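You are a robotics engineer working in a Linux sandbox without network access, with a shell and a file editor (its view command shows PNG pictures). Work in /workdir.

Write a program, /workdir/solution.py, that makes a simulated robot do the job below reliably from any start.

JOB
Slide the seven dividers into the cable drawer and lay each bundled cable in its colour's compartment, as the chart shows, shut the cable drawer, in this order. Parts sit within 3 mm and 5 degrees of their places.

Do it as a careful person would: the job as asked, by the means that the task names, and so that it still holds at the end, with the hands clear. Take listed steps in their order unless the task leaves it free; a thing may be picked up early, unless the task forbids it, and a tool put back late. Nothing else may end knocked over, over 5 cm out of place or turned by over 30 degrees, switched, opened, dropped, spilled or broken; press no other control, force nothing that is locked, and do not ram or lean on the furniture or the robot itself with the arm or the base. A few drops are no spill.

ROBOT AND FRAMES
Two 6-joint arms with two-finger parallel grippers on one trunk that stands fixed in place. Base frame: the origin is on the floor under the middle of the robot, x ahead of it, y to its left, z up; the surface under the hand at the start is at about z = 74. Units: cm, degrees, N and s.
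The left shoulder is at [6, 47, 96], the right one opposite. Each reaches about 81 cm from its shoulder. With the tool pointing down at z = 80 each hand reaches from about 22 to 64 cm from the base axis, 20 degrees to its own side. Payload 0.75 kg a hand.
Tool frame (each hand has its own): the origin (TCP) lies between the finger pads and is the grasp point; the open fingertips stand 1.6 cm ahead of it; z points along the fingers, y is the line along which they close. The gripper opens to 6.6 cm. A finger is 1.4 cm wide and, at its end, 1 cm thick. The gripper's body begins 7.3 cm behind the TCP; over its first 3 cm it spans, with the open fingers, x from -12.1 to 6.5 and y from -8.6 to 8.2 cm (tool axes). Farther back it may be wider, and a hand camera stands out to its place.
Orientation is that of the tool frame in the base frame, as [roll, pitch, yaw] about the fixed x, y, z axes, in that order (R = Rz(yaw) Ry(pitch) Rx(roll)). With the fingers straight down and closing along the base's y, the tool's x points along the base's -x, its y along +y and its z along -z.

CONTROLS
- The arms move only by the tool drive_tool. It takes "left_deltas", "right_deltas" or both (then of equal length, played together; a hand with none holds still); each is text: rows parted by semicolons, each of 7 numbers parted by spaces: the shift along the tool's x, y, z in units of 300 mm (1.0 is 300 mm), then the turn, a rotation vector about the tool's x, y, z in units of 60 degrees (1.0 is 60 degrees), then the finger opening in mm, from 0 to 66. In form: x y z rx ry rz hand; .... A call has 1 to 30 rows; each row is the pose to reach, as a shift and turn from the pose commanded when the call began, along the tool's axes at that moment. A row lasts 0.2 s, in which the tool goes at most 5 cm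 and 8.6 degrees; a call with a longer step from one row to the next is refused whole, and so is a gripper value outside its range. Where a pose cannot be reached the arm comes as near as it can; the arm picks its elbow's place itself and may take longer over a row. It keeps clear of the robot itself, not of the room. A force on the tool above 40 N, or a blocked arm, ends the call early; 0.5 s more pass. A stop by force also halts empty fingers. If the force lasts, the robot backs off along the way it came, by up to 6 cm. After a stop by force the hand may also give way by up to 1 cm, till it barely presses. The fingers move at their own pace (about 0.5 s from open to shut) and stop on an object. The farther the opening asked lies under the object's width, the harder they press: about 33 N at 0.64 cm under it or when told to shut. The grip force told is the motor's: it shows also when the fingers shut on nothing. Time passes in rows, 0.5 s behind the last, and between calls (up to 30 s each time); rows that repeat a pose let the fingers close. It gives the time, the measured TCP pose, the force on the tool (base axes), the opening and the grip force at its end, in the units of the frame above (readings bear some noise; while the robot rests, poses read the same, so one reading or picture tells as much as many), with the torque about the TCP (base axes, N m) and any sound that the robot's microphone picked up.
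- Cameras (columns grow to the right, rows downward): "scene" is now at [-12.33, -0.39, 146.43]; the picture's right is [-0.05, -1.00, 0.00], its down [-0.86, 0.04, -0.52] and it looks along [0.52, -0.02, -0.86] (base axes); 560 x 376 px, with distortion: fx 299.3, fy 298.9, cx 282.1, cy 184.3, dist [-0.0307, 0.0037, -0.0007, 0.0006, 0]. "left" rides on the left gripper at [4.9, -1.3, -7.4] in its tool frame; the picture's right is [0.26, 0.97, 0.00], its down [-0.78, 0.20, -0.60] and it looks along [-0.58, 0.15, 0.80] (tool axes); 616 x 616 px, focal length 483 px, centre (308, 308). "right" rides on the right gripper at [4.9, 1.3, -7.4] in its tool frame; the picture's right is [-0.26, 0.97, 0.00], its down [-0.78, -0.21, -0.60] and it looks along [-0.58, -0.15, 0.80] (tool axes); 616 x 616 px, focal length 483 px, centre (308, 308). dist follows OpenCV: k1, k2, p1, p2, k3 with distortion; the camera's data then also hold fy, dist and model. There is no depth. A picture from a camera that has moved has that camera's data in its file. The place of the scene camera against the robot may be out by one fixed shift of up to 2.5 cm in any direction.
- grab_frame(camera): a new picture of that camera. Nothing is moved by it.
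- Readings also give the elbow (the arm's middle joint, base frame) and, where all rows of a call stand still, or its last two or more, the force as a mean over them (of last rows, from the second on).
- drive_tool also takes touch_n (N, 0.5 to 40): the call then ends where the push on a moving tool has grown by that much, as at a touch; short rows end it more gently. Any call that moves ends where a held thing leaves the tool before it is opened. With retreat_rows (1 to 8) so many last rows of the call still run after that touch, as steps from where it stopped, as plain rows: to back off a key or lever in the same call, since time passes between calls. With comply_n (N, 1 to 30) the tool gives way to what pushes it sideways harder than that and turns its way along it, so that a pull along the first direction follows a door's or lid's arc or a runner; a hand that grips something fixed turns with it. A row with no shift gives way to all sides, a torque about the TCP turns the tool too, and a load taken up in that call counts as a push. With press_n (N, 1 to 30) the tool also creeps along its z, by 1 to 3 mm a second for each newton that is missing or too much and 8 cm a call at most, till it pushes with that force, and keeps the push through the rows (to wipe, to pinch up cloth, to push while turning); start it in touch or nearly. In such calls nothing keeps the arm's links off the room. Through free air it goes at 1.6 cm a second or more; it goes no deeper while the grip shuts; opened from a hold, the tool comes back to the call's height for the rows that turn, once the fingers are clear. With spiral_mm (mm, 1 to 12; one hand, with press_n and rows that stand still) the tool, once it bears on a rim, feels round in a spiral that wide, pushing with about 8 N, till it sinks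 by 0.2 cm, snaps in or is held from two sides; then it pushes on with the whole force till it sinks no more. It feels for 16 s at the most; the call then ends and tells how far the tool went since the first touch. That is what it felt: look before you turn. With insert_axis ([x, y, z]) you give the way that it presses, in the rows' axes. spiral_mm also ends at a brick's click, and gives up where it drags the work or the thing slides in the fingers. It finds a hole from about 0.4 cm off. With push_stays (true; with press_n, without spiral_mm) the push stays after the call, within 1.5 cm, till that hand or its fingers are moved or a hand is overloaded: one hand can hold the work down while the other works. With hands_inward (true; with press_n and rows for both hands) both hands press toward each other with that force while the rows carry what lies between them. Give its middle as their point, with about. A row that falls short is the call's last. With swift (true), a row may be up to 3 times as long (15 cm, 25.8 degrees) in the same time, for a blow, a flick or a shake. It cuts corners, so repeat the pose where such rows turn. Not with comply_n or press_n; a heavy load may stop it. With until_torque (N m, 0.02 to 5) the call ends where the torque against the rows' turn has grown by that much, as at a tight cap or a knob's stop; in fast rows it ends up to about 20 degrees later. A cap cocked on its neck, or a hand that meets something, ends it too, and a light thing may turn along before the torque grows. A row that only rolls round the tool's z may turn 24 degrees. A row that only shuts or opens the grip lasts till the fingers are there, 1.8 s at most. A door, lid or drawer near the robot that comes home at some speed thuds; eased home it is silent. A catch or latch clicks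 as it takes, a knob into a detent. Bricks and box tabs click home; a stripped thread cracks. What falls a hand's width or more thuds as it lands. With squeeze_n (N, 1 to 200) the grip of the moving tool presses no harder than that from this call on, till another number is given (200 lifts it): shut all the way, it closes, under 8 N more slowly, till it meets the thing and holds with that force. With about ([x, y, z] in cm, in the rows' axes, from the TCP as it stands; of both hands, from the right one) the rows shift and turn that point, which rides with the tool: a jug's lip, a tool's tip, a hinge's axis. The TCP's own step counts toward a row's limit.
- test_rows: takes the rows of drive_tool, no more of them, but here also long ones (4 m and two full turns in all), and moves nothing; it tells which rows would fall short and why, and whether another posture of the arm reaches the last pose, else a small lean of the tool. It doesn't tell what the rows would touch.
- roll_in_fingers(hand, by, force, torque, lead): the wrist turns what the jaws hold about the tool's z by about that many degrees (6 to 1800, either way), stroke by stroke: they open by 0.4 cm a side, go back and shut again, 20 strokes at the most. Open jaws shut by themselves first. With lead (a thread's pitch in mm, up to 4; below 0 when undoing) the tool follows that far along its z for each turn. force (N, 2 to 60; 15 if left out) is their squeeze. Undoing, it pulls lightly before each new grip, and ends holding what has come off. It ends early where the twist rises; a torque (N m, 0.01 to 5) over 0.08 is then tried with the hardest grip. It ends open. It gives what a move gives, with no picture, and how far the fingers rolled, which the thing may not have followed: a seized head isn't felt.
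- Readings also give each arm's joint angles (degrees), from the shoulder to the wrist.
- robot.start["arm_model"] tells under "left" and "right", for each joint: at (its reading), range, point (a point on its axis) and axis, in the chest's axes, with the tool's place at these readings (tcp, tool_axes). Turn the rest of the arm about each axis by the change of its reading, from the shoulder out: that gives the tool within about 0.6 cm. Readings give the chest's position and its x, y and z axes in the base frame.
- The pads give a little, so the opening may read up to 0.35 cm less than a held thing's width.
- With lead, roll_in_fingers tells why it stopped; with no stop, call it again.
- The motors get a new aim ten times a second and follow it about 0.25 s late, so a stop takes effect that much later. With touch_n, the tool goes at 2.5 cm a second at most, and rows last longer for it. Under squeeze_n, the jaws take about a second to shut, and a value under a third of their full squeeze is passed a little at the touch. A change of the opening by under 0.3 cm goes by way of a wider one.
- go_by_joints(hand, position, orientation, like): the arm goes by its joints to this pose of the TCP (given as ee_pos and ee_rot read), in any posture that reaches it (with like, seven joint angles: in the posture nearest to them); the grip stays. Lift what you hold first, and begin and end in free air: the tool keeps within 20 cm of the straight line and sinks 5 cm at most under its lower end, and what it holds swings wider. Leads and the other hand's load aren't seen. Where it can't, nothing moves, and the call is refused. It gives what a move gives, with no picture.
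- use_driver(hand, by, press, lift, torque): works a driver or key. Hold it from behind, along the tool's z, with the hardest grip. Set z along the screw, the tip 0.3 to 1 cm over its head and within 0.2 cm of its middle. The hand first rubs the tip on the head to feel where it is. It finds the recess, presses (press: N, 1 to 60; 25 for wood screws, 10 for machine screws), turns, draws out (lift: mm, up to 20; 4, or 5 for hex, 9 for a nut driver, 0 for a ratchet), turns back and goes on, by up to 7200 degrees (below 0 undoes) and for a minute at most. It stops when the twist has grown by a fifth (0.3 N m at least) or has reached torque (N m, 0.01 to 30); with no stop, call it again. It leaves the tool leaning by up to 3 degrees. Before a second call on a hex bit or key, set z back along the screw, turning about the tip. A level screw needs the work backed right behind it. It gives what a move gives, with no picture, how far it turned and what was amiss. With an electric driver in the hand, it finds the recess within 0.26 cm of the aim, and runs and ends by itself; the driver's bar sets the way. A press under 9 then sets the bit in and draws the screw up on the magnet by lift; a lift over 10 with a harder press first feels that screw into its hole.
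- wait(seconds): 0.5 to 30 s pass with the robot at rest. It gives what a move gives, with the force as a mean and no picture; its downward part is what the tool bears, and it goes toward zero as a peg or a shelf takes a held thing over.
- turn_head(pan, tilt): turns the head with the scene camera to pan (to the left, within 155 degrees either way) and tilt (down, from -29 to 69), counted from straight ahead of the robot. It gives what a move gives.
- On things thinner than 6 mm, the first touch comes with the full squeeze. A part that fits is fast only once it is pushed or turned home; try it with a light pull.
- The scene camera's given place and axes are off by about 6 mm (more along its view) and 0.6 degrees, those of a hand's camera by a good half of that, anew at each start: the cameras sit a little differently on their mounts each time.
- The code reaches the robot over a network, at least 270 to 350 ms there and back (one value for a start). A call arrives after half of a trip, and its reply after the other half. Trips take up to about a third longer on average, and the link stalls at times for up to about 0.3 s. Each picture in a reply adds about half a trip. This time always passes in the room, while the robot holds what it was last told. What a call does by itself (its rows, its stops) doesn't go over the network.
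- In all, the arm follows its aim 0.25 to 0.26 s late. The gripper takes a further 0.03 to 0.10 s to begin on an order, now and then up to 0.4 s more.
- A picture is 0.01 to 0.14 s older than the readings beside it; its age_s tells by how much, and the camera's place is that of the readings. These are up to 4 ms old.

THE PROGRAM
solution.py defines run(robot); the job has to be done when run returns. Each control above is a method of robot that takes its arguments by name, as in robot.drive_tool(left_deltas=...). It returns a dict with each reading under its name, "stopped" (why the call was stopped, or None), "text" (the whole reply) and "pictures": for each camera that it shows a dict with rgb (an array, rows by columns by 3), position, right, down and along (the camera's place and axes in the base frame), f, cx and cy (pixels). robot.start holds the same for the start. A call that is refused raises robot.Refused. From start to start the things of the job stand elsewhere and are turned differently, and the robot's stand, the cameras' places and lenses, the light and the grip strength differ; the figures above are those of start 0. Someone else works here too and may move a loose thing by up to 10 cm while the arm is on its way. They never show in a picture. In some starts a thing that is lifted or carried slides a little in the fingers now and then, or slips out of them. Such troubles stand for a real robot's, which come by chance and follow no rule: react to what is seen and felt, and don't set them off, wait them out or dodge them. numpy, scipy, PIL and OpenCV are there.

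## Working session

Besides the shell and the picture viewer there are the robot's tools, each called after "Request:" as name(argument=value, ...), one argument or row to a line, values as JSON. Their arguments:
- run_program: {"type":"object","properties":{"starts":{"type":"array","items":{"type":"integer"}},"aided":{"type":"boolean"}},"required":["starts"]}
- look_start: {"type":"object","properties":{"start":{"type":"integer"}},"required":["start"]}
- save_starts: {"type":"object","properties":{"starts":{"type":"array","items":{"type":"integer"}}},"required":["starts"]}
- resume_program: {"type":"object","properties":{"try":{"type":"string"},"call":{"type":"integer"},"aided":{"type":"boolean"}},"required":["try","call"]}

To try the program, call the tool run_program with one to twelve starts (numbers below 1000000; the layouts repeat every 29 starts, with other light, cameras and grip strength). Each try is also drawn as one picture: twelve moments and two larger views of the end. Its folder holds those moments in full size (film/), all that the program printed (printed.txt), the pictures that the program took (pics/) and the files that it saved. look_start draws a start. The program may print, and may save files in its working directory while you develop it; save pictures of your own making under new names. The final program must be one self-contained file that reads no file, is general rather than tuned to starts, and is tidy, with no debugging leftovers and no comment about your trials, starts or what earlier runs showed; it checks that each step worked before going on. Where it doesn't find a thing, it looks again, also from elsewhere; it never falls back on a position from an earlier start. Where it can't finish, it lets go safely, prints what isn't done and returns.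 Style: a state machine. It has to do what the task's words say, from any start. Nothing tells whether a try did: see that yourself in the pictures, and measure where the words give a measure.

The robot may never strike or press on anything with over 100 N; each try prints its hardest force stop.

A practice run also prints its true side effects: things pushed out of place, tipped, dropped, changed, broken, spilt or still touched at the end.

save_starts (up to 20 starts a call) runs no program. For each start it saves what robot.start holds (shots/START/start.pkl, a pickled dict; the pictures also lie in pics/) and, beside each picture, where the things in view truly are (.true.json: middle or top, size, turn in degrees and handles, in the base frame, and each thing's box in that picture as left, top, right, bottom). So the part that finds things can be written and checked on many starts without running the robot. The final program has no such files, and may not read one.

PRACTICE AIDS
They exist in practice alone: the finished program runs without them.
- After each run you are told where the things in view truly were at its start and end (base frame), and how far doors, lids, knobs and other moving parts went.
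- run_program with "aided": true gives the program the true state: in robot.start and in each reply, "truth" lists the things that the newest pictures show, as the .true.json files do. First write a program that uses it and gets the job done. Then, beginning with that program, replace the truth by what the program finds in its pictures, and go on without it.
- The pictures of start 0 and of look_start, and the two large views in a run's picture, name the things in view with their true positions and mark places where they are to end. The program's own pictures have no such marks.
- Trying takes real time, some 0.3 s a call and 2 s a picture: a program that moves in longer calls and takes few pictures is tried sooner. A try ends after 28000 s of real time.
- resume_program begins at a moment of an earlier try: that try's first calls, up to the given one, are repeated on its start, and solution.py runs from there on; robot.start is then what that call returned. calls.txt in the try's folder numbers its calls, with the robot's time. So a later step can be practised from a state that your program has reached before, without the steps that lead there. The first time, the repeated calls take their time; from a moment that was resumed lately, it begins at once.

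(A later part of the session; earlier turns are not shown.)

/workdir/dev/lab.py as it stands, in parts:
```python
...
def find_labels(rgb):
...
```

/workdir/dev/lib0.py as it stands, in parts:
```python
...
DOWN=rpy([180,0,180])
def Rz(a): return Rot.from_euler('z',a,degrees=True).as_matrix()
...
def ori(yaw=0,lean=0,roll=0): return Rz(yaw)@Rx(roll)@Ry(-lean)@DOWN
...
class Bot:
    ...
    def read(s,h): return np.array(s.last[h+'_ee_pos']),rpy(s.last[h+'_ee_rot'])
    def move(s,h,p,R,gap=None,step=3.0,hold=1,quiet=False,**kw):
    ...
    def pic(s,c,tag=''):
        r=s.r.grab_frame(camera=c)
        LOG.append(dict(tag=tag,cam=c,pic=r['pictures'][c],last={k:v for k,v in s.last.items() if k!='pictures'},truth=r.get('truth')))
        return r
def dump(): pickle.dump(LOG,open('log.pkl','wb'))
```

View /workdir/dev/v.png

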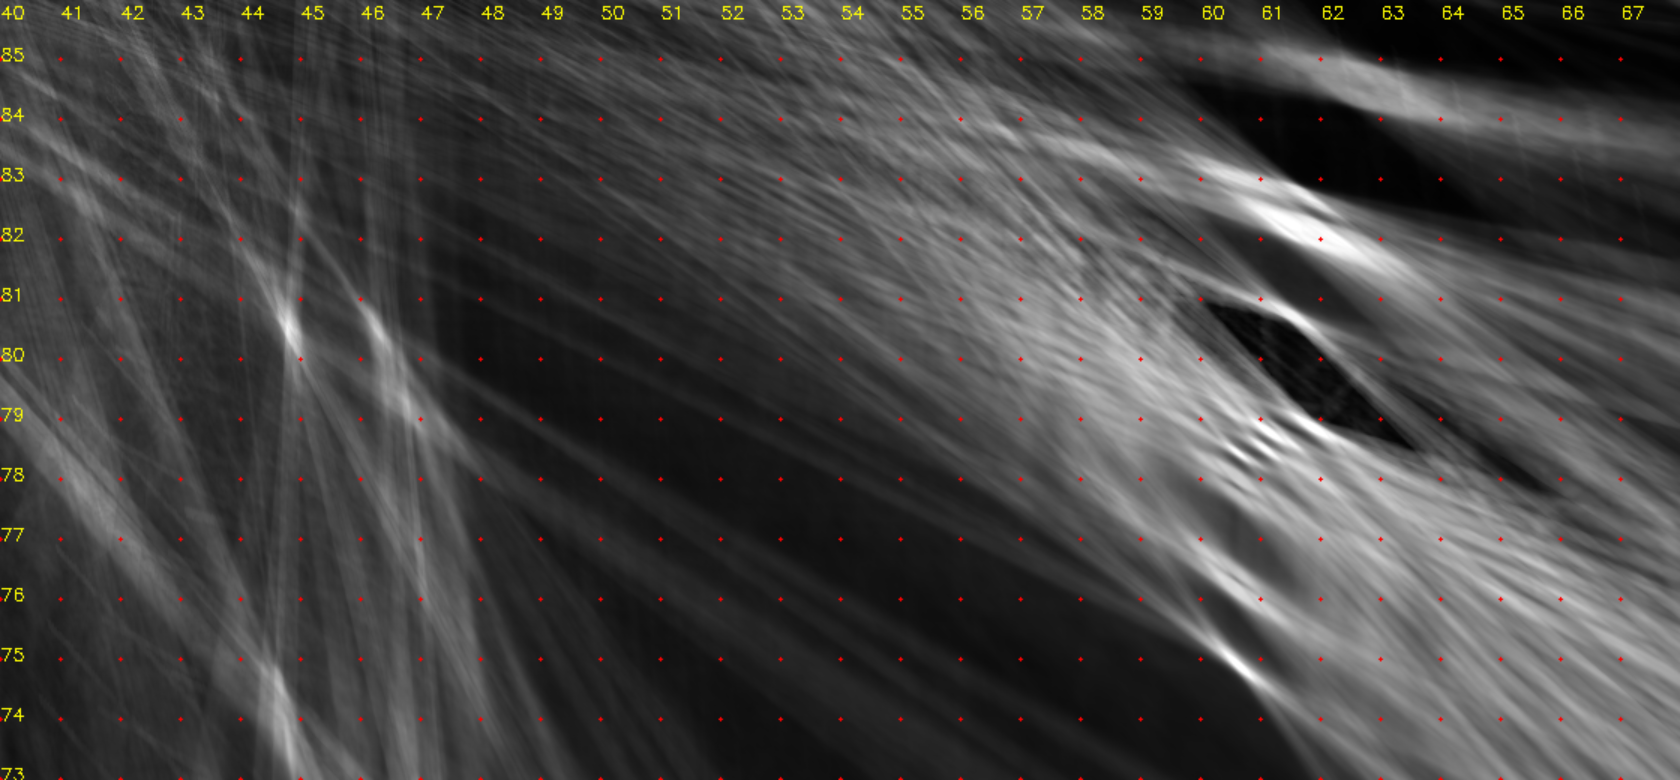

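```bash
cd /workdir; cat > dev/ba1.py <<'E'
import sys; sys.path.insert(0,'dev')
from lab import *
from scipy.optimize import least_squares
from scipy.sparse import lil_matrix
ims=pickle.load(open('dev/ims.pkl','rb'))
P0=dict(p=5.92,lw=3.586,lh=1.83,lz=77.1,xb=60.6,tb=.5,zb=78.65,zf=74.95,sw=.5,ch=.2,xo=61.7,zw=79.1,yi=23.6,yo=24.4,zs=79.1,xf=46.8,xpi=46.3,xpo=44.7,zp=80.4,zpb=74.3,yp=25.4,xc=61.8,zco=80.7,zc=82.2,yc=26.0)
try: P0=pickle.load(open('dev/P.pkl','rb'))
except Exception: pass
YC=-6.5
class O:
    def __init__(s,d): s.__dict__.update(d)
def model(d):
    m=O(d); E=[]; B=[]
    def e(n,a,b): E.append((n,np.array(a)+[0,YC,0],np.array(b)+[0,YC,0]))
    def box(x0,x1,y0,y1,z0,z1): B.append(([x0,min(y0,y1)+YC,z0],[x1,max(y0,y1)+YC,z1]))
    for k in range(8):
        y=(3.5-k)*m.p; a=y-m.p/2+m.sw/2; b=y+m.p/2-m.sw/2
        for s in(-1,1):
            e('label',(m.xb,y-m.lw/2,m.lz+s*m.lh/2),(m.xb,y+m.lw/2,m.lz+s*m.lh/2))
            e('label',(m.xb,y+s*m.lw/2,m.lz-m.lh/2),(m.xb,y+s*m.lw/2,m.lz+m.lh/2))
        e('foot',(m.xb,a,m.zf),(m.xb,b,m.zf))
        e('btop',(m.xb,a+.3,m.zb),(m.xb,b-.3,m.zb)); e('btop2',(m.xb+m.tb,a+.3,m.zb),(m.xb+m.tb,b-.3,m.zb))
        if k<7: e('slot',(m.xb,a,m.zf),(m.xb,a,m.zb-.5))
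        if k>0: e('slot',(m.xb,b,m.zf),(m.xb,b,m.zb-.5))
        box(m.xb,m.xb+m.tb,a,b,m.zf,m.zb); box(m.xpi,m.xf,a,b,m.zf,m.zb)
    e('wall',(m.xo,-m.yi,m.zw),(m.xo,m.yi,m.zw)); box(m.xb+m.tb,m.xo,-m.yi,m.yi,m.zf,m.zw)
    e('wall_in',(m.xb+m.tb,-m.yi,m.zw),(m.xb+m.tb,m.yi,m.zw))
    for s in(-1,1):
        e('side_in',(m.xpi,s*m.yi,m.zs),(m.xb,s*m.yi,m.zs)); e('side_out',(m.xpi,s*m.yo,m.zs),(m.xb,s*m.yo,m.zs))
        e('side_foot',(m.xf,s*m.yi,m.zf),(m.xb,s*m.yi,m.zf))
        box(m.xpi,m.xo,s*m.yi,s*m.yo,m.zf-.5,m.zs)
        e('panel_end',(m.xpo,s*m.yp,m.zp),(m.xpi,s*m.yp,m.zp)); e('panel_end',(m.xpo,s*m.yp,m.zp),(m.xpo,s*m.yp,m.zpb))
        e('cab_end',(m.xc,s*m.yc,m.zc),(m.xc,s*m.yc,74.3)); e('cab_side',(m.xc,s*m.yc,m.zc),(m.xc+12,s*m.yc,m.zc))
    e('panel_in',(m.xpi,-m.yp,m.zp),(m.xpi,m.yp,m.zp)); e('panel_out',(m.xpo,-m.yp,m.zp),(m.xpo,m.yp,m.zp)); e('panel_bot',(m.xpo,-m.yp,m.zpb),(m.xpo,m.yp,m.zpb))
    box(m.xpo,m.xpi,-m.yp,m.yp,m.zpb,m.zp); box(m.xpi,m.xo,-m.yi,m.yi,m.zf-.5,m.zf)
    e('cab_open',(m.xc,-m.yi,m.zco),(m.xc,m.yi,m.zco)); e('cab_top',(m.xc,-m.yc,m.zc),(m.xc,m.yc,m.zc))
    box(m.xc,m.xc+18,-m.yc,m.yc,74,m.zc)
    return E,B
def proj(R,t,P):
    d=(P-t)@R
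    return 308+483.1*d[...,:2]/d[...,2:]
def visible(t,P,B):
    lo=np.array([b[0] for b in B])+.02; hi=np.array([b[1] for b in B])-.02
    d=(P-t)[:,None]+1e-9
    a=(lo-t)/d; b=(hi-t)/d
    n=np.minimum(a,b).max(2); f=np.maximum(a,b).min(2)
    return ~((n<f)&(n<1)&(f>0)).any(1)
def fmask(im):
    l=im['l']; h=l['cam']; g=l['last'][h+'_finger_gap']/2; sy=1 if h=='right' else -1
    c=np.array([4.9,1.3*sy,-7.4]); R=np.array([[-.26*sy,.97,0],[-.78,-.21*sy,-.6],[-.58,-.15*sy,.8]]).T
    m=np.zeros((616,616),np.uint8)
    for s in(-1,1):
        P=np.array([[.55,s*g,1.6],[-.55,s*g,1.6],[.55,s*(g+.3),1.6],[-.55,s*(g+.3),1.6],[-4,s*(g+.7),-5],[1.9,s*(g+.7),-4],[1.9,s*(g+2.8),-4],[1.1,s*(g+1.6),-1]])
        cv2.fillConvexPoly(m,cv2.convexHull(proj(R,c,P).astype(np.int32)),1)
    return cv2.dilate(m,np.ones((41,41),np.uint8))
def measure(im,E,B,rad):
    f=im['f']; R,t=im['R1'],im['t1']; out=[]
    for i,(n,a,b) in enumerate(E):
        L=np.linalg.norm(b-a); u=(np.arange(max(3,int(L/.4)))+.5)/max(3,int(L/.4)); u=.08+.84*u
        P=a+u[:,None]*(b-a); z=(P-t)@R[:,2]
        uv=proj(R,t,P); ok=(z>2)&(uv>8).all(1)&(uv<607).all(1)
        ok[ok]=(im['mask'][uv[ok,1].astype(int),uv[ok,0].astype(int)]==0)&visible(t,P[ok],B)
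        if ok.sum()<2: continue
        P,uv,u=P[ok],uv[ok],u[ok]; T=proj(R,t,P+.01*(b-a)/L)-uv; T/=np.linalg.norm(T,axis=1,keepdims=True); N=T[:,::-1]*[1,-1]
        r=rad if n.startswith(('panel','side','cab')) else min(rad,3)
        s=np.arange(-r-1,r+1.01,.25); X=uv[:,None]+s[None,:,None]*N[:,None]
        v=sum(cv2.remap(f,*(X+k*T[:,None]).astype(np.float32).transpose(2,0,1),cv2.INTER_LINEAR) for k in(-3,-1.5,0,1.5,3))/5
        g=np.linalg.norm(v[:,4:]-v[:,:-4],axis=2); j=g.argmax(1)
        for k in range(len(P)):
            if 1<j[k]<g.shape[1]-2 and g[k,j[k]]>.05:
                y0,y1,y2=g[k,j[k]-2:j[k]+3:2]; o=s[j[k]+2]+.5*.5*(y0-y2)/(y0-2*y1+y2-1e-9)
                out.append((i,u[k],*(uv[k]+o*N[k]),*N[k]))
    return np.array(out)
keys=list(P0); fixed=('xb','lz','p')
free=[k for k in keys if k not in fixed]
for im in ims:
    im['f']=np.log(cv2.GaussianBlur(im['l']['pic']['rgb'].astype(np.float32),(0,0),.6)+15); im['mask']=fmask(im)
ims=[im for im in ims if im['l']['tag']!='r' or im['name'] in('005_11','005_12')]
if __name__=='__main__':
  for rad in(8,5,3,2):
    E,B=model(P0); M=[measure(im,E,B,rad) for im in ims]
    def res(x,split=False):
        d=dict(P0); d.update(zip(free,x)); E,_=model(d); A=np.array([e[1] for e in E]); Bb=np.array([e[2] for e in E]); out=[]
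        for j,(im,m) in enumerate(zip(ims,M)):
            y=x[len(free)+6*j:][:6]; i=m[:,0].astype(int)
            uv=proj(Rot.from_rotvec(y[:3]).as_matrix()@im['R1'],im['t1']+y[3:],A[i]+m[:,1:2]*(Bb[i]-A[i]))
            out.append(((uv-m[:,2:4])*m[:,4:]).sum(1))
        return out if split else np.concatenate(out+[(x[:len(free)]-x0[:len(free)])])
    x=x0=np.r_[[P0[k] for k in free],np.zeros(6*len(ims))]
    for it in range(6):
        r=res(x)
        if it%3==0: J=np.stack([(res(x+1e-5*e)-r)/1e-5 for e in np.eye(len(x))],1)
        w=1/(1+(r/(rad/6))**2); x=x-np.linalg.solve((J.T*w)@J+1e-3*np.eye(len(x)),(J.T*w)@r)
    P0.update(zip(free,x))
    for j,im in enumerate(ims):
        y=x[len(free)+6*j:][:6]; im['R1']=Rot.from_rotvec(y[:3]).as_matrix()@im['R1']; im['t1']=im['t1']+y[3:]
  print({k:round(float(v),3) for k,v in P0.items()})
  rs=np.concatenate(res(x,True)); nm=np.array([E[int(i)][0] for m in M for i in m[:,0]])
  print({n:(int((nm==n).sum()),round(float(np.median(abs(rs[nm==n]))),2)) for n in sorted(set(nm.tolist()))})
  pickle.dump(P0,open('dev/P.pkl','wb')); pickle.dump([{k:v for k,v in im.items() if k not in('f','mask')} for im in ims],open('dev/ims.pkl','wb'))
  outs=[]; E,B=model(P0)
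  for im in ims:
    print(im['name'],Rot.from_matrix(im['R1']@im['R'].T).as_rotvec(degrees=True).round(1),(im['t1']-im['t']).round(2),end=' | ')
    if im['name'] in('005_0','005_2','005_7','005_12','005_15','004_7'):
        o=im['l']['pic']['rgb'].copy()
        for n,a,b in E:
            P=np.linspace(a,b,int(np.linalg.norm(b-a)*4)+2); P=P[((P-im['t1'])@im['R1'][:,2]>2)&visible(im['t1'],P,B)]
            for u,v in proj(im['R1'],im['t1'],P).round().astype(int):
                if 0<=u<616 and 0<=v<616 and not im['mask'][v,u]: o[v,u]=(0,255,0)
        outs.append(o)
  cv2.imwrite('dev/v.png',np.vstack([np.hstack(outs[:3]),np.hstack(outs[3:])])[...,::-1])
E
rm -f dev/P.pkl; time python3 dev/ba1.py
```

```text
{'p': 5.92, 'lw': 3.612, 'lh': 1.849, 'lz': 77.1, 'xb': 60.6, 'tb': 0.487, 'zb': 78.823, 'zf': 74.952, 'sw': 0.447, 'ch': 0.2, 'xo': 61.809, 'zw': 78.822, 'yi': 23.484, 'yo': 24.434, 'zs': 78.848, 'xf': 51.428, 'xpi': 46.311, 'xpo': 44.771, 'zp': 80.315, 'zpb': 74.182, 'yp': 25.253, 'xc': 61.509, 'zco': 80.633, 'zc': 82.448, 'yc': 26.389}
{'btop': (697, 1.17), 'btop2': (849, 0.09), 'cab_end': (106, 0.16), 'cab_open': (1039, 0.11), 'cab_side': (41, 1.27), 'cab_top': (779, 0.87), 'foot': (1093, 0.11), 'label': (2093, 0.18), 'panel_bot': (538, 0.19), 'panel_end': (52, 0.48), 'panel_in': (1026, 0.41), 'panel_out': (806, 0.31), 'side_foot': (130, 0.15), 'side_in': (242, 0.1), 'side_out': (157, 0.19), 'slot': (1158, 0.17), 'wall_in': (1134, 0.08)}
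004_1 [-1.1 -2.   3.7] [-1.53  0.31 -1.46] | 004_2 [-1.2 -1.9  3.9] [-1.55  0.29 -1.31] | 004_3 [-0.7 -2.4  3.5] [-1.73  0.28 -1.52] | 004_4 [-0.6 -2.3  3.5] [-1.71  0.32 -1.55] | 004_5 [-0.5 -2.2  3.4] [-1.65  0.36 -1.53] | 004_6 [-2.6 -0.9  4.9] [-2.24  0.55 -1.05] | 004_7 [-2.7 -0.9  4.8] [-2.65  0.73 -1.08] | 005_0 [-0.7 -1.7  3.9] [-1.3   0.17 -1.27] | 005_1 [-0.9 -1.8  4.5] [-1.42  0.14 -1.23] | 005_2 [-1.  -1.8  4. ] [-1.57  0.36 -1.41] | 005_3 [-1.2 -1.7  4.3] [-1.5   0.29 -1.2 ] | 005_4 [-1.8 -1.8  4.5] [-1.59  0.24 -1.03] | 005_5 [-2.4 -1.8  4.3] [-1.75  0.22 -0.92] | 005_6 [-1.2 -2.3  4.4] [-1.38  0.34 -1.12] | 005_7 [-1.2 -2.4  4.4] [-1.61  0.7  -1.17] | 005_8 [-1.9 -2.6  4.3] [-1.28  0.58 -0.97] | 005_10 [-1.9 -2.7  4.7] [-1.18  0.51 -1.06] | 005_11 [-1.4 -1.6  4.8] [-1.08  0.34 -1.22] | 005_12 [-1.1 -1.7  5. ] [-1.19  0.37 -1.23] | 005_15 [ 5.  -0.3 -3.7] [-0.66  0.16 -1.37] | 005_17 [ 5.6 -1.4 -2. ] [-0.52  0.22 -0.84] | 005_18 [ 5.1 -0.2 -4.7] [-0.6  -0.67 -1.16] | 005_19 [ 4.9 -0.7 -5.8] [-0.25 -0.2  -1.31] | 
real	0m16.904s
user	0m17.802s
sys	0m0.649s
```

View /workdir/dev/v.png

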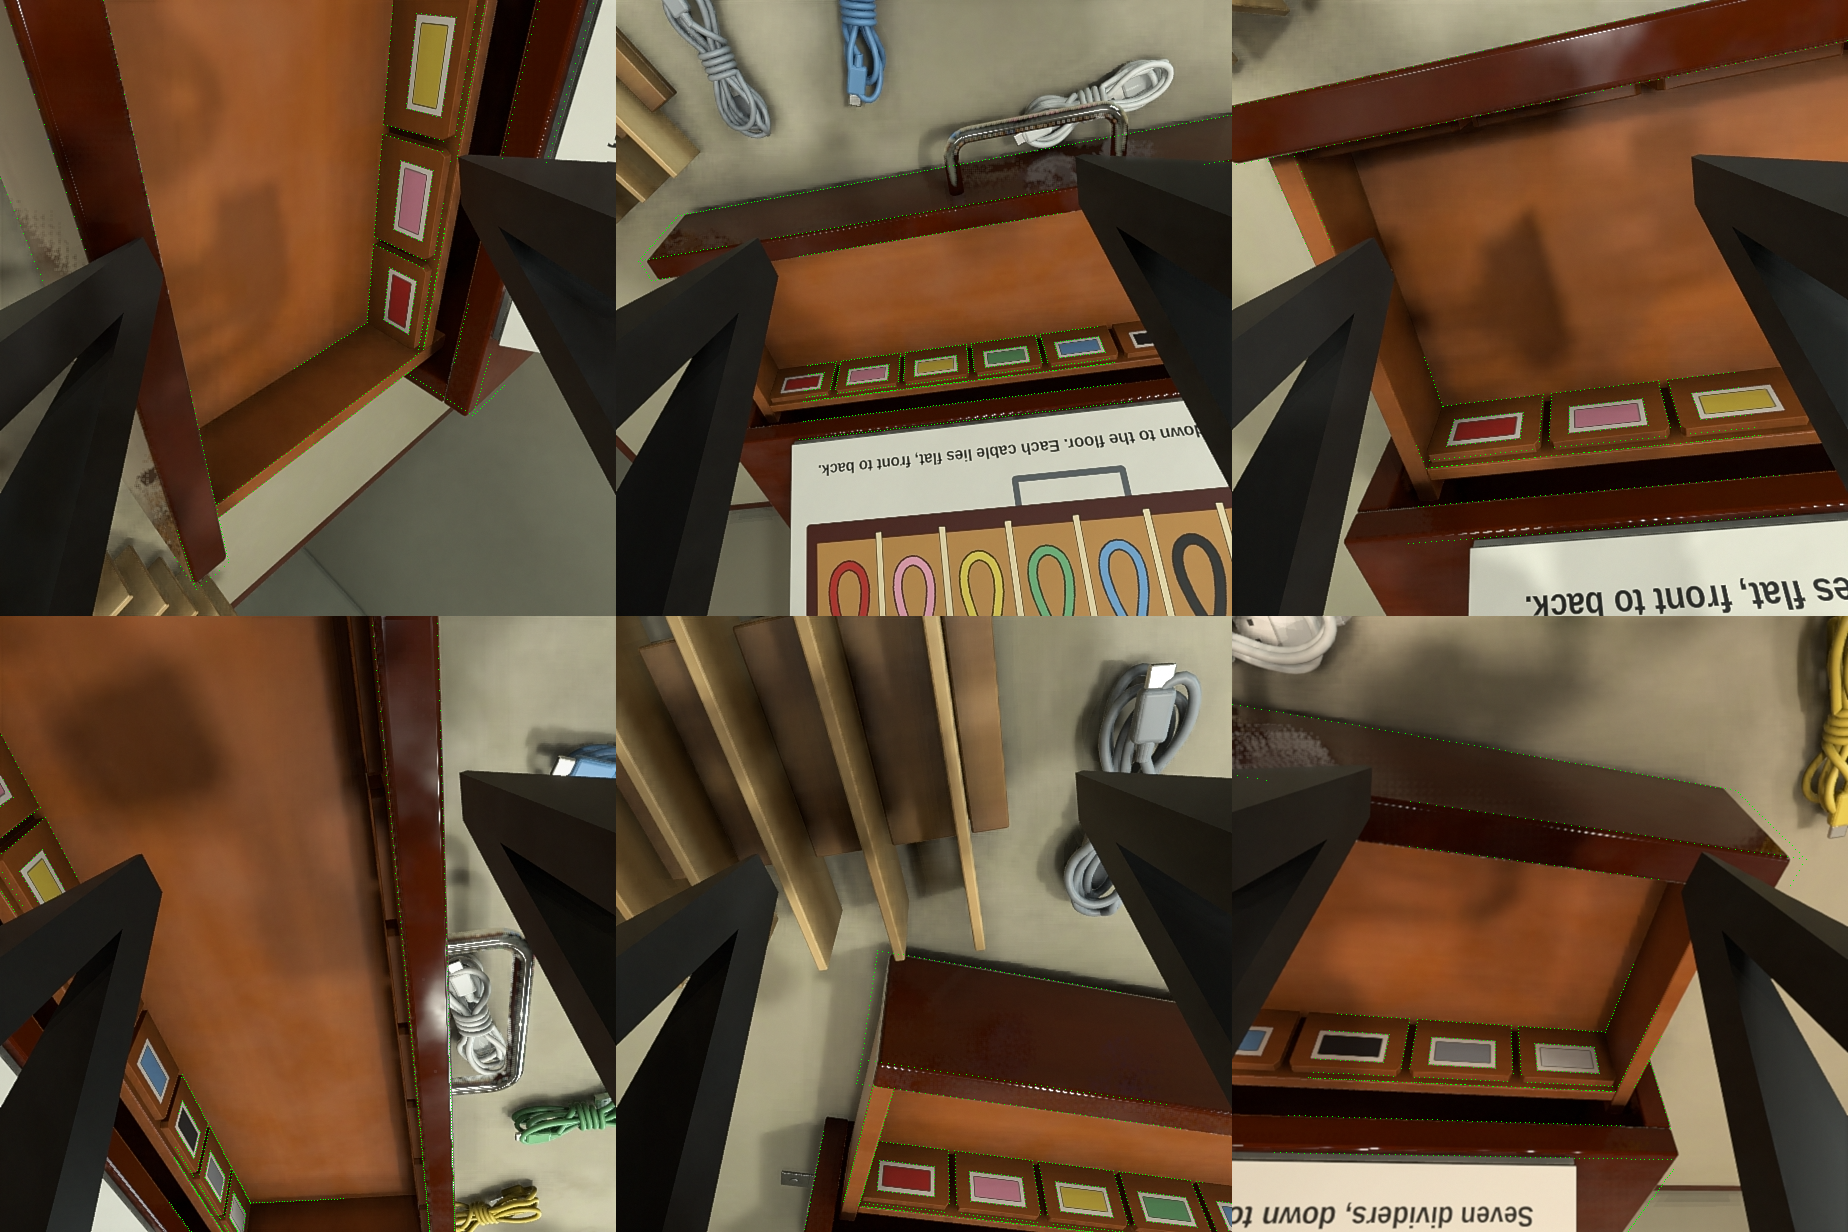

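```bash
cd /workdir; cat > dev/sw.py <<'E'
import sys; sys.path.insert(0,'dev')
from ba1 import *
def sweep(x0,x1,z0,z1,S,sel,ys):
    xs=np.arange(x0,x1,1/S); zs=np.arange(z0,z1,1/S)
    X,Z=np.meshgrid(xs,zs[::-1]); out=np.zeros(X.shape+(3,))
    for c,n in enumerate(sel):
        im=[i for i in ims if i['name']==n][0]
        f=im['f']; g=np.sqrt((cv2.Sobel(f,cv2.CV_32F,1,0)**2+cv2.Sobel(f,cv2.CV_32F,0,1)**2).sum(2)); ok=(im['mask']==0).astype(np.float32)
        a=np.zeros(X.shape); cc=np.zeros(X.shape)
        for y in ys:
            P=np.stack([X,X*0+y,Z],-1); uv=proj(im['R1'],im['t1'],P).astype(np.float32)
            uv[((P-im['t1'])@im['R1'][:,2])<2]=-9
            w=cv2.remap(ok,uv[...,0],uv[...,1],1); a+=w*cv2.remap(np.minimum(g,1.2),uv[...,0],uv[...,1],1); cc+=w
        out[...,c]=a/(cc+1)
    o=(np.clip(out/1.0,0,1)*255).astype(np.uint8).copy()
    for x in np.arange(x0,x1,.5):
        if x%1==0: cv2.putText(o,str(int(x)),(int((x-x0)*S),12),0,.4,(255,255,255))
        for z in np.arange(z0,z1,.5):
            cv2.circle(o,(int((x-x0)*S),len(zs)-1-int((z-z0)*S)),2 if x%1==0 and z%1==0 else 1,(255,255,255),-1)
            if z%1==0 and x==x0: cv2.putText(o,str(int(z)),(0,len(zs)-int((z-z0)*S)),0,.4,(255,255,255))
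    return o
ys=np.arange(-28,15,.7)
a=sweep(59,64,77,84,130,['005_2','004_7','005_19'],ys); b=sweep(43,49,75,82,130,['005_2','005_7','005_15'],ys)
cv2.imwrite('dev/v.png',np.hstack([b,a]))
E
python3 dev/sw.py
```

```text
(no output)
```

View /workdir/dev/v.png

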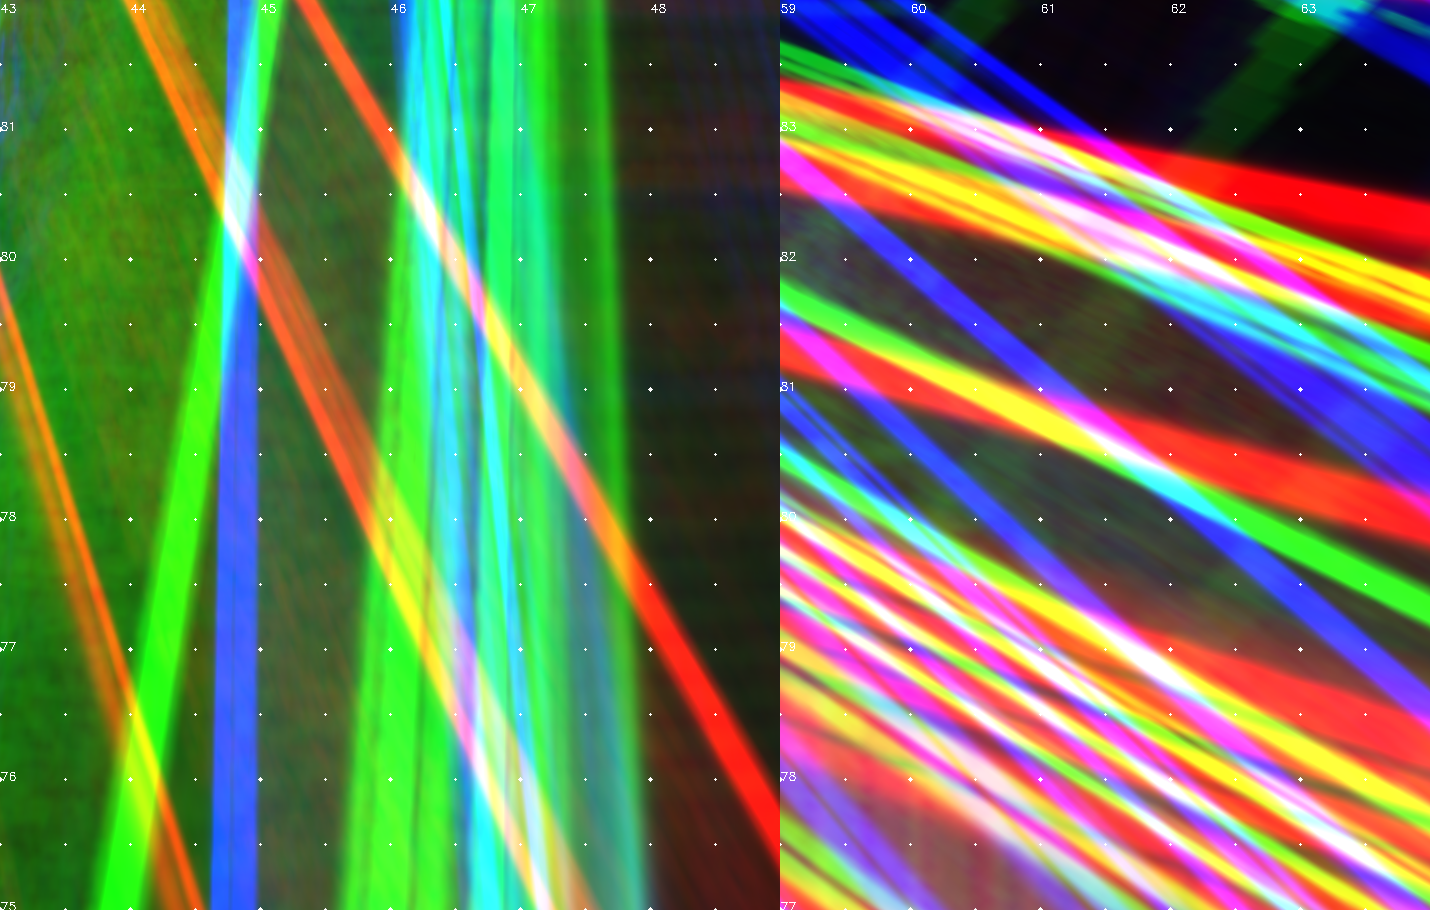

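```bash
cd /workdir; cat > dev/ba2.py <<'E'
import sys; sys.path.insert(0,'dev')
import ba1, json
from ba1 import *
P0.update(zb=78.48,tb=.53,zw=78.87,xo=61.82,zs=78.87,xf=46.8,xc=61.68,zco=80.55,zc=82.15,yp=24.95,yc=26.2)
pickle.dump(P0,open('dev/P.pkl','wb'))
E
python3 dev/ba2.py; sed -i 's/for rad in(8,5,3,2)/for rad in(3,2,2)/; s/r=rad if n.startswith((.panel.,.side.,.cab.)) else min(rad,3)/r=rad*3 if n in("panel_end","cab_end") and rad>2 else rad/' dev/ba1.py; python3 dev/ba1.py | head -2
cat > dev/sc.py <<'E'
import sys; sys.path.insert(0,'dev')
from ba1 import *
# far top corners of the dividers seen in the drawer-referenced camera
im=[i for i in ims if i['name']=='005_12'][0]
for (u,v) in [(977-616,949-616),(899-616,959-616),(824-616,968-616)]:
    r=im['R1']@np.array([(u-308)/483.1,(v-308)/483.1,1]); print((im['t1']+r*(78.6-im['t1'][2])/r[2]).round(2))
for c in[(35.3,-31.3),(36.5,-34.1),(37.7,-37.0)]: print(np.round(np.array(c)+7.45*np.array([np.cos(np.radians(22.5)),np.sin(np.radians(22.5))]),2))
E
python3 dev/sc.py
```

```text
{'p': 5.92, 'lw': 3.612, 'lh': 1.849, 'lz': 77.1, 'xb': 60.6, 'tb': 0.546, 'zb': 78.455, 'zf': 74.951, 'sw': 0.447, 'ch': 0.2, 'xo': 61.82, 'zw': 78.787, 'yi': 23.478, 'yo': 24.431, 'zs': 78.845, 'xf': 46.841, 'xpi': 46.323, 'xpo': 44.777, 'zp': 80.317, 'zpb': 74.184, 'yp': 24.618, 'xc': 61.529, 'zco': 80.627, 'zc': 82.167, 'yc': 26.398}
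{'btop': (706, 0.11), 'btop2': (787, 0.2), 'cab_end': (100, 0.2), 'cab_open': (1034, 0.1), 'cab_side': (100, 0.48), 'cab_top': (750, 0.51), 'foot': (1097, 0.09), 'label': (2087, 0.16), 'panel_bot': (520, 0.22), 'panel_end': (127, 0.33), 'panel_in': (1008, 0.27), 'panel_out': (778, 0.24), 'side_foot': (245, 0.15), 'side_in': (242, 0.15), 'side_out': (158, 0.1), 'slot': (1014, 0.18), 'wall_in': (1148, 0.09)}
[ 40.06 -28.53  78.6 ]
[ 41.12 -31.08  78.6 ]
[ 42.15 -33.64  78.6 ]
[ 42.18 -28.45]
[ 43.38 -31.25]
[ 44.58 -34.15]
```

```bash
cd /workdir; cat > dev/sc.py <<'E'
import sys; sys.path.insert(0,'dev')
from ba1 import *
import itertools
u=np.array([42.4-35.3,-48.4+31.3]); yaw=np.arctan2(u[1],u[0]); C=np.array([[35.3,-31.3],[36.5,-34.1],[37.7,-37.0],[38.9,-39.9],[40.1,-42.7],[41.2,-45.6],[42.4,-48.4]])
A=np.c_[np.ones(7),np.arange(7)]; co=np.linalg.lstsq(A,C,rcond=None)[0]; print(co,np.linalg.norm(co[1])); n=co[1]/np.linalg.norm(co[1]); t=np.array([-n[1],n[0]])
for im in pickle.load(open('dev/ims.pkl','rb')):
    th=[x for x in im['l']['truth'] if x['name']=='divider'] if isinstance(im['l']['truth'],list) else [x for x in im['l']['truth']['things'] if x['name']=='divider']
    if len(th)<3 or im['name'] not in('005_11','005_12'): continue
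    def res(x):
        R=Rot.from_rotvec(x[:3]).as_matrix()@im['R']; T=im['t']+x[3:]; o=[]
        for d in th:
            k=np.linalg.norm(C-d['centre'][:2],axis=1).argmin(); c=A[k]@co
            P=np.array([[*(c+a*.2*n+b*7.45*t),z] for a in(-1,1) for b in(-1,1) for z in(74.6,78.6)])
            uv=proj(R,T,P); bx=np.r_[uv.min(0),uv.max(0)]; tb=np.array(d['box'])
            ok=(tb>1)&(tb<614); o+=list((bx-tb)[ok])
        return np.array(o)
    s=least_squares(res,np.zeros(6),loss='soft_l1')
    print(im['name'],np.degrees(s.x[:3]).round(1),s.x[3:].round(2),s.fun.round(1))
    print('   drawer-frame',Rot.from_matrix(im['R1']@im['R'].T).as_rotvec(degrees=True).round(1),(im['t1']-im['t']).round(2),im['t'])
E
python3 dev/sc.py
```

```text
[[ 35.325      -31.28571429]
 [  1.18214286  -2.85714286]] 3.092042535415114Traceback (most recent call last):
  File "/workdir/dev/sc.py", line 17, in <module>
    s=least_squares(res,np.zeros(6),loss='soft_l1')
    return func(*args, **kwargs)
    vector_fun = VectorFunction(
        fun_wrapped,
    ...<6 lines>...
        workers=workers
    )
    self._update_fun()
    ~~~~~~~~~~~~~~~~^^
    self.f = self.fun_wrapped(xp_copy(self.x))
             ~~~~~~~~~~~~~~~~^^^^^^^^^^^^^^^^^
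    return np.atleast_1d(self.fun(x))
                         ~~~~~~~~^^^
    return self.f(x, *self.args, **self.kwargs)
           ~~~~~~^^^^^^^^^^^^^^^^^^^^^^^^^^^^^^
  File "/workdir/dev/sc.py", line 14, in res
    uv=proj(R,T,P); bx=np.r_[uv.min(0),uv.max(0)]; tb=np.array(d['box'])
                                                               ~^^^^^^^
KeyError: 'box'
```

```bash
cd /workdir; cat > dev/sc.py <<'E'
import sys; sys.path.insert(0,'dev')
from ba1 import *
import json
def truth(s,c): return json.load(open(f'shots/{s}/pics/000_{c}.true.json'))['things']
rows=[]
for s in range(29):
    st=pickle.load(open(f'shots/{s}/start.pkl','rb')); pic=st['pictures']['right']
    R0=np.stack([pic['right'],pic['down'],pic['along']],1); t0=pic['position']
    C=np.array([x['centre'][:2] for x in truth(s,'scene') if x['name']=='divider']); D=[x for x in truth(s,'scene') if x['name']=='cable drawer'][0]['centre']
    A=np.c_[np.ones(7),np.arange(7)]; co=np.linalg.lstsq(A,C,rcond=None)[0]; n=co[1]/np.linalg.norm(co[1]); t=np.array([-n[1],n[0]])
    th=[x for x in truth(s,'right') if x['name']=='divider']
    obs=[]
    for q,c in find_labels(pic['rgb']):
        e=np.linalg.norm(REF-c,axis=1); k=e.argmin()
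        if k==0 or e[k]>.16: continue
        rays=np.c_[(q-308)/483.1,np.ones(4)]@R0.T; P=t0+rays*((D[0]+7-t0[0])/rays[:,:1])
        top=np.argsort(P[:,2])[2:]; bot=np.argsort(P[:,2])[:2]
        obs.append((k,q[[*top[np.argsort(-P[top,1])],*bot[np.argsort(P[bot,1])]]]))
    if len(th)>=6 and len(obs)>=2: rows.append((s,R0,t0,C,A@co,n,t,th,obs,np.array(D)))
def res(x):
    o=[]
    for j,(s,R0,t0,C,Cf,n,t,th,obs,D) in enumerate(rows):
        y=x[3+6*j:][:6]; R=Rot.from_rotvec(y[:3]).as_matrix()@R0; T=t0+y[3:]
        for d in th:
            c=Cf[np.linalg.norm(C-d['centre'][:2],axis=1).argmin()]
            P=np.array([[*(c+a*.2*n+b*7.45*t),z] for a in(-1,1) for b in(-1,1) for z in(74.6,78.6)])
            uv=proj(R,T,P); bx=np.r_[uv.min(0),uv.max(0)]; tb=np.array(d['box']); ok=(tb>1)&(tb<614); o+=list((bx-tb)[ok]*.5)
        for k,q in obs:
            P=np.array([[D[0]+x[1],D[1]+x[0]*(3.5-k+a*.305),x[2]+b*.156*x[0]] for a,b in[(1,1),(-1,1),(-1,-1),(1,-1)]]); o+=list((proj(R,T,P)-q).ravel())
    return np.array(o)
r=least_squares(res,np.r_[6,8,78.5,np.zeros(6*len(rows))],loss='soft_l1',f_scale=.4,max_nfev=40)
print(len(rows),r.x[:3],np.median(abs(r.fun)))
for j,w in enumerate(rows): y=r.x[3+6*j:][:6]; print(w[0],np.degrees(y[:3]).round(1),y[3:].round(2),end=' | ')
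E
python3 dev/sc.py
```

```text
17 [ 5.91845045  8.01716676 79.04138235] 0.17900040849798415
0 [-0.7 -0.4  4.2] [0.29 0.11 1.27] | 1 [-2.5 -4.7  0. ] [-0.7   0.1  -0.74] | 2 [ 6.1  1.2 -3. ] [-0.3  -1.18  0.99] | 3 [-1.3 -2.4  2.8] [-0.49  0.04 -0.22] | 4 [ 2.4  0.3 -3.1] [-0.01 -0.    0.16] | 6 [-0.5 -1.7  0.4] [-1.18  0.02 -0.16] | 8 [-1.7 -0.8  2.7] [-0.22 -0.71  0.05] | 9 [0.  0.4 4. ] [-0.32 -0.74  0.25] | 10 [-5.7 -5.9  4.2] [-0.19  0.1  -0.07] | 12 [ 1.6 -2.  -0.2] [-1.12 -0.16  0.54] | 13 [-0.8  0.2  1.6] [-0.2  -0.5   0.29] | 14 [ 3.   1.2 -0.8] [ 2.37 -0.43  3.62] | 15 [-0.   1.1  2.8] [ 1.02 -0.67  1.5 ] | 16 [ 0.5 -1.5  1.9] [-1.13 -0.64  0.96] | 18 [ 0.9  0.1 -0.3] [-0.01 -0.77  0.85] | 19 [ 0.3  1.2 -1.1] [-0.04 -0.46  0.84] | 20 [-0.2  1.   3.2] [-0.26 -0.72  0.18] | 
```

```bash
cd /workdir; python3 - <<'E'
import cv2, numpy as np
a=cv2.imread('runs/005_start0/pics/008_right.png')[0:200,0:616]; b=cv2.rotate(cv2.imread('runs/005_start0/pics/021_right.png')[0:616,310:470],cv2.ROTATE_90_COUNTERCLOCKWISE)
m=np.vstack([a,b]); m=(255*np.clip(m/160.,0,1)**.55).astype(np.uint8)
cv2.imwrite('dev/c.png',cv2.resize(m,None,fx=2.6,fy=2.6,interpolation=cv2.INTER_CUBIC))
E
```

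```text
(no output)
```

View /workdir/dev/c.png

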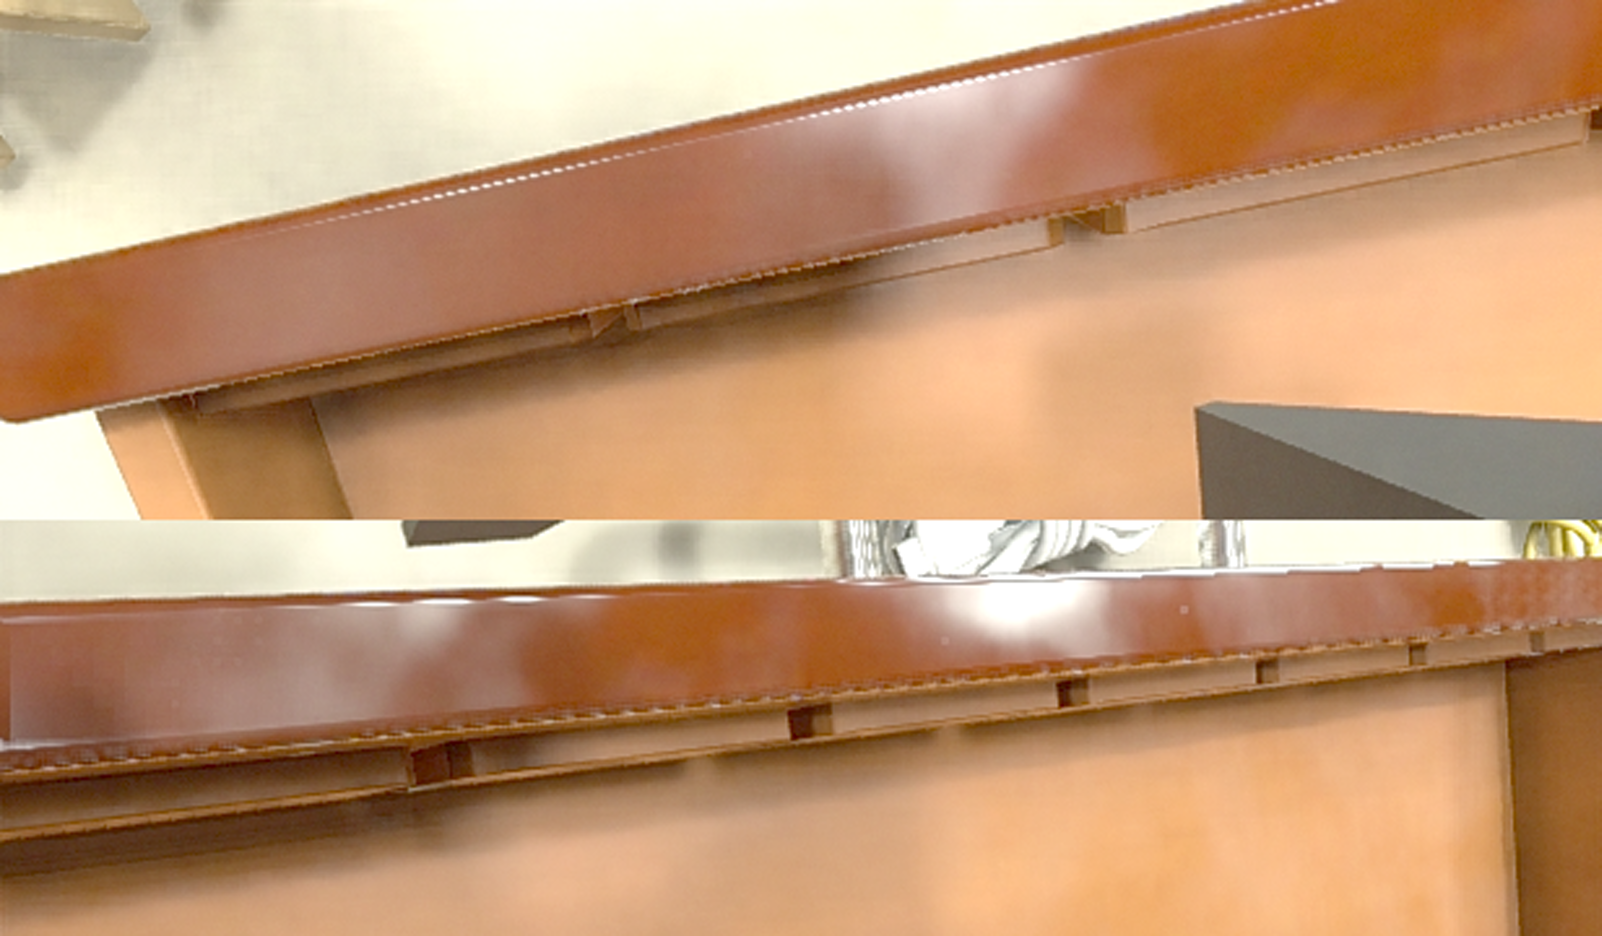

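```bash
cd /workdir; cat dev/lib0.py > solution.py; cat >> solution.py <<'E'
def things(r):
    t=r['truth']; return t if isinstance(t,list) else t['things']
def run(robot):
    b=Bot(robot)
    b.move('left',[30,35,100],DOWN)
    dR=Rot.from_rotvec([-2.2,-1.7,4.5],degrees=True).as_matrix(); de=np.array([-.4,.9,.5])
    def go(tip,R,it=2,**kw):
        Rr=dR.T@R; p=np.array(tip)-1.3*R[:,2]-de
        b.move('right',p,Rr,quiet=True,**kw)
        for _ in range(it):
            q,Q=b.read('right'); c,C=b.cmd['right']
            b.move('right',c+.8*(p-q),Rr@Q.T@C,quiet=True)
        q,Q=b.read('right'); print('go',np.round(tip,2),(q-p).round(2),b.last['right_force'],b.last['right_finger_gap'],b.last['right_grip_force'],b.last['stopped'])
    def div(near):
        r=b.pic('scene'); d=min([t for t in things(r) if t['name']=='divider'],key=lambda t:np.linalg.norm(np.array(t['centre'])-near))
        print('   truth',d['centre'],d['yaw'],d['tilt'],d['foot_top_z'],d['size']); return d
    yaw=22.5; R=ori(yaw,38); u=Rz(yaw)[:,0]; c=np.array([35.32,-31.29,78.6]); tip=c-3.7*u
    go(tip+[0,0,8],R,0,gap=20); b.pic('right')
    go(tip+[0,0,1.5],R); b.pic('right')
    go(tip+[0,0,-1.2],R,1); b.pic('right')
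    b.move('right',*b.cmd['right'],gap=0,hold=3); b.pic('right'); div(c)
    go(tip+[0,0,2],R,0,step=1); div(c)
    go(tip+[0,0,10],R,0); b.pic('right'); d=div(c+[0,0,8])
    R=ori(0,38); tip=np.array([54.5-3.7,-6.5,88.])
    go(tip+[-4,0,2],R,0)
    go(tip,R); b.pic('right'); d=div([54.5,-6.5,88])
    b.move('left',[40,18,92],ori(-55,25)); b.pic('left')
    for k in range(2):
        e=np.array([54.5,-6.5,84.5])-d['centre']; tip=tip+e; R=Rz(-90-d['yaw'] if d['yaw']<0 else 90-d['yaw'])@R
        go(tip,R); b.pic('right'); d=div([54.5,-6.5,84.5])
    b.pic('left')
    dump()
E
```

```text
(no output)
```

Request:
run_program(
  starts=[0],
  aided=true,
)

```text
start 0: the program ran to its end; ended at 46 s after 37 calls; force stops 0; side effects: divider is still touched; picture: runs/006_start0/film.png
truly, at the start (base frame, cm): divider middle [35.3, -31.3, 76.6], turned -68.0 degrees; divider middle [36.5, -34.1, 76.6], turned -68.0 degrees; divider middle [37.7, -37.0, 76.6], turned -68.0 degrees; divider middle [38.9, -39.9, 76.6], turned -68.0 degrees; divider middle [40.1, -42.7, 76.6], turned -68.0 degrees; divider middle [41.2, -45.6, 76.6], turned -68.0 degrees; divider middle [42.4, -48.4, 76.6], turned -68.0 degrees; bundled cable middle [43.8, -2.3, 75.1], turned 103.0 degrees; bundled cable middle [37.0, -24.3, 75.1], turned 7.0 degrees; bundled cable middle [33.8, 38.1, 75.1], turned -102.0 degrees; bundled cable middle [36.1, -15.2, 75.1], turned 168.0 degrees; bundled cable middle [36.0, 8.8, 75.1], turned -168.0 degrees; bundled cable middle [42.5, 22.7, 75.1], turned -152.0 degrees; bundled cable middle [29.9, -2.6, 75.1], turned -70.0 degrees; bundled cable middle [45.7, 41.1, 75.1], turned 167.0 degrees; cable drawer middle [53.4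, -6.5, 77.1], slid to 17.0 (shut 0.0, open 17.0)
truly, at the end (base frame, cm): divider middle [54.6, -6.5, 85.1], turned -91.0 degrees; divider middle [36.5, -34.3, 76.6], turned -67.0 degrees; divider middle [37.7, -37.1, 76.6], turned -67.0 degrees; divider middle [38.9, -40.0, 76.6], turned -67.0 degrees; divider middle [40.1, -42.8, 76.6], turned -67.0 degrees; divider middle [41.3, -45.7, 76.6], turned -67.0 degrees; divider middle [42.5, -48.6, 76.6], turned -67.0 degrees; bundled cable middle [43.8, -2.3, 75.1], turned 103.0 degrees; bundled cable middle [37.0, -24.3, 75.1], turned 7.0 degrees; bundled cable middle [33.8, 38.1, 75.1], turned -102.0 degrees; bundled cable middle [36.1, -15.2, 75.1], turned 168.0 degrees; bundled cable middle [36.0, 8.8, 75.1], turned -168.0 degrees; bundled cable middle [42.5, 22.7, 75.1], turned -152.0 degrees; bundled cable middle [29.9, -2.6, 75.1], turned -70.0 degrees; bundled cable middle [45.7, 41.1, 75.1], turned 167.0 degrees; cable drawer middle [53.4, -6.5, 77.1], slid to 17.0 (shut 0.0, open 17.0)
truly, parts that move: cable drawer slides from 0 (shut) to 170 (open) mm: 170 at the start, 170 to 170 on the way, 170 at the end
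mv l [ 30.  35. 100.] d36 err [ 0.12 -0.16  0.02] [-0.5  0.  -0. ] dq [ 0.14  0.19 -0.21 -0.46 -0.2   0.24] F [8.6, -4.9, 0.9] 
go [ 31.9  -32.71  86.6 ] [0.35 0.42 0.56] [4.8, 3.9, 0.9] 2.03 0.1 None
go [ 31.9  -32.71  80.1 ] [-0.06  0.12  0.12] [2.2, 2.6, 5.6] 2.03 0.0 None
go [ 31.9  -32.71  77.4 ] [-0.22 -0.03  1.77] [-0.5, -3.2, 5.8] 2.03 0.1 None
mv r [ 31.64 -33.99  75.69] d17 err [-0.39  0.1   4.01] [-1.4 -0.2 -0.3] dq [  2.43 -14.19   1.3   10.81 -12.73 350.49] F [-1.9, -2.4, 1.3] 
   truth [35.3, -31.3, 76.6] -67.0 0 [74.6, 78.6] [0.4, 14.9, 4.0]
go [ 31.9  -32.71  80.6 ] [-0.64 -0.1   3.47] [-1.3, 0.8, -3.7] 0.26 33.3 None
   truth [35.1, -31.3, 81.6] -67.0 1 [79.6, 83.6] [0.4, 14.9, 4.0]
go [ 31.9  -32.71  88.6 ] [-0.53  0.02  3.3 ] [1.0, -1.6, -7.2] 0.26 32.8 None
   truth [36.0, -31.3, 90.1] -68.0 3 [87.8, 92.3] [0.4, 14.9, 4.0]
go [46.8 -6.5 90. ] [-0.34  0.07  2.72] [-8.6, -12.9, -0.7] 0.26 33.1 None
go [50.8 -6.5 88. ] [-0.02  0.13  0.16] [-1.4, -3.3, 2.5] 0.26 33.4 None
   truth [55.6, -6.5, 86.3] -90.0 3 [84.0, 88.6] [0.4, 14.9, 4.0]
mv l [40. 18. 92.] d39 err [-0.31  0.4   0.08] [0.2 0.1 0.2] dq [ 0.13 -0.83  0.91  0.16  0.09 -0.18] F [-8.1, 6.1, -0.3] 
go [49.7 -6.5 86.2] [-0.05  0.02  0.08] [10.5, 14.3, -3.4] 0.26 32.8 None
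   truth [54.4, -6.5, 84.4] -89.0 3 [82.1, 86.8] [0.4, 14.9, 4.0]
go [49.8 -6.5 86.3] [-0.03  0.13  0.66] [2.9, 5.0, 2.3] 0.26 33.3 None
   truth [54.6, -6.5, 85.1] -91.0 3 [82.7, 87.5] [0.4, 14.9, 4.0]
```

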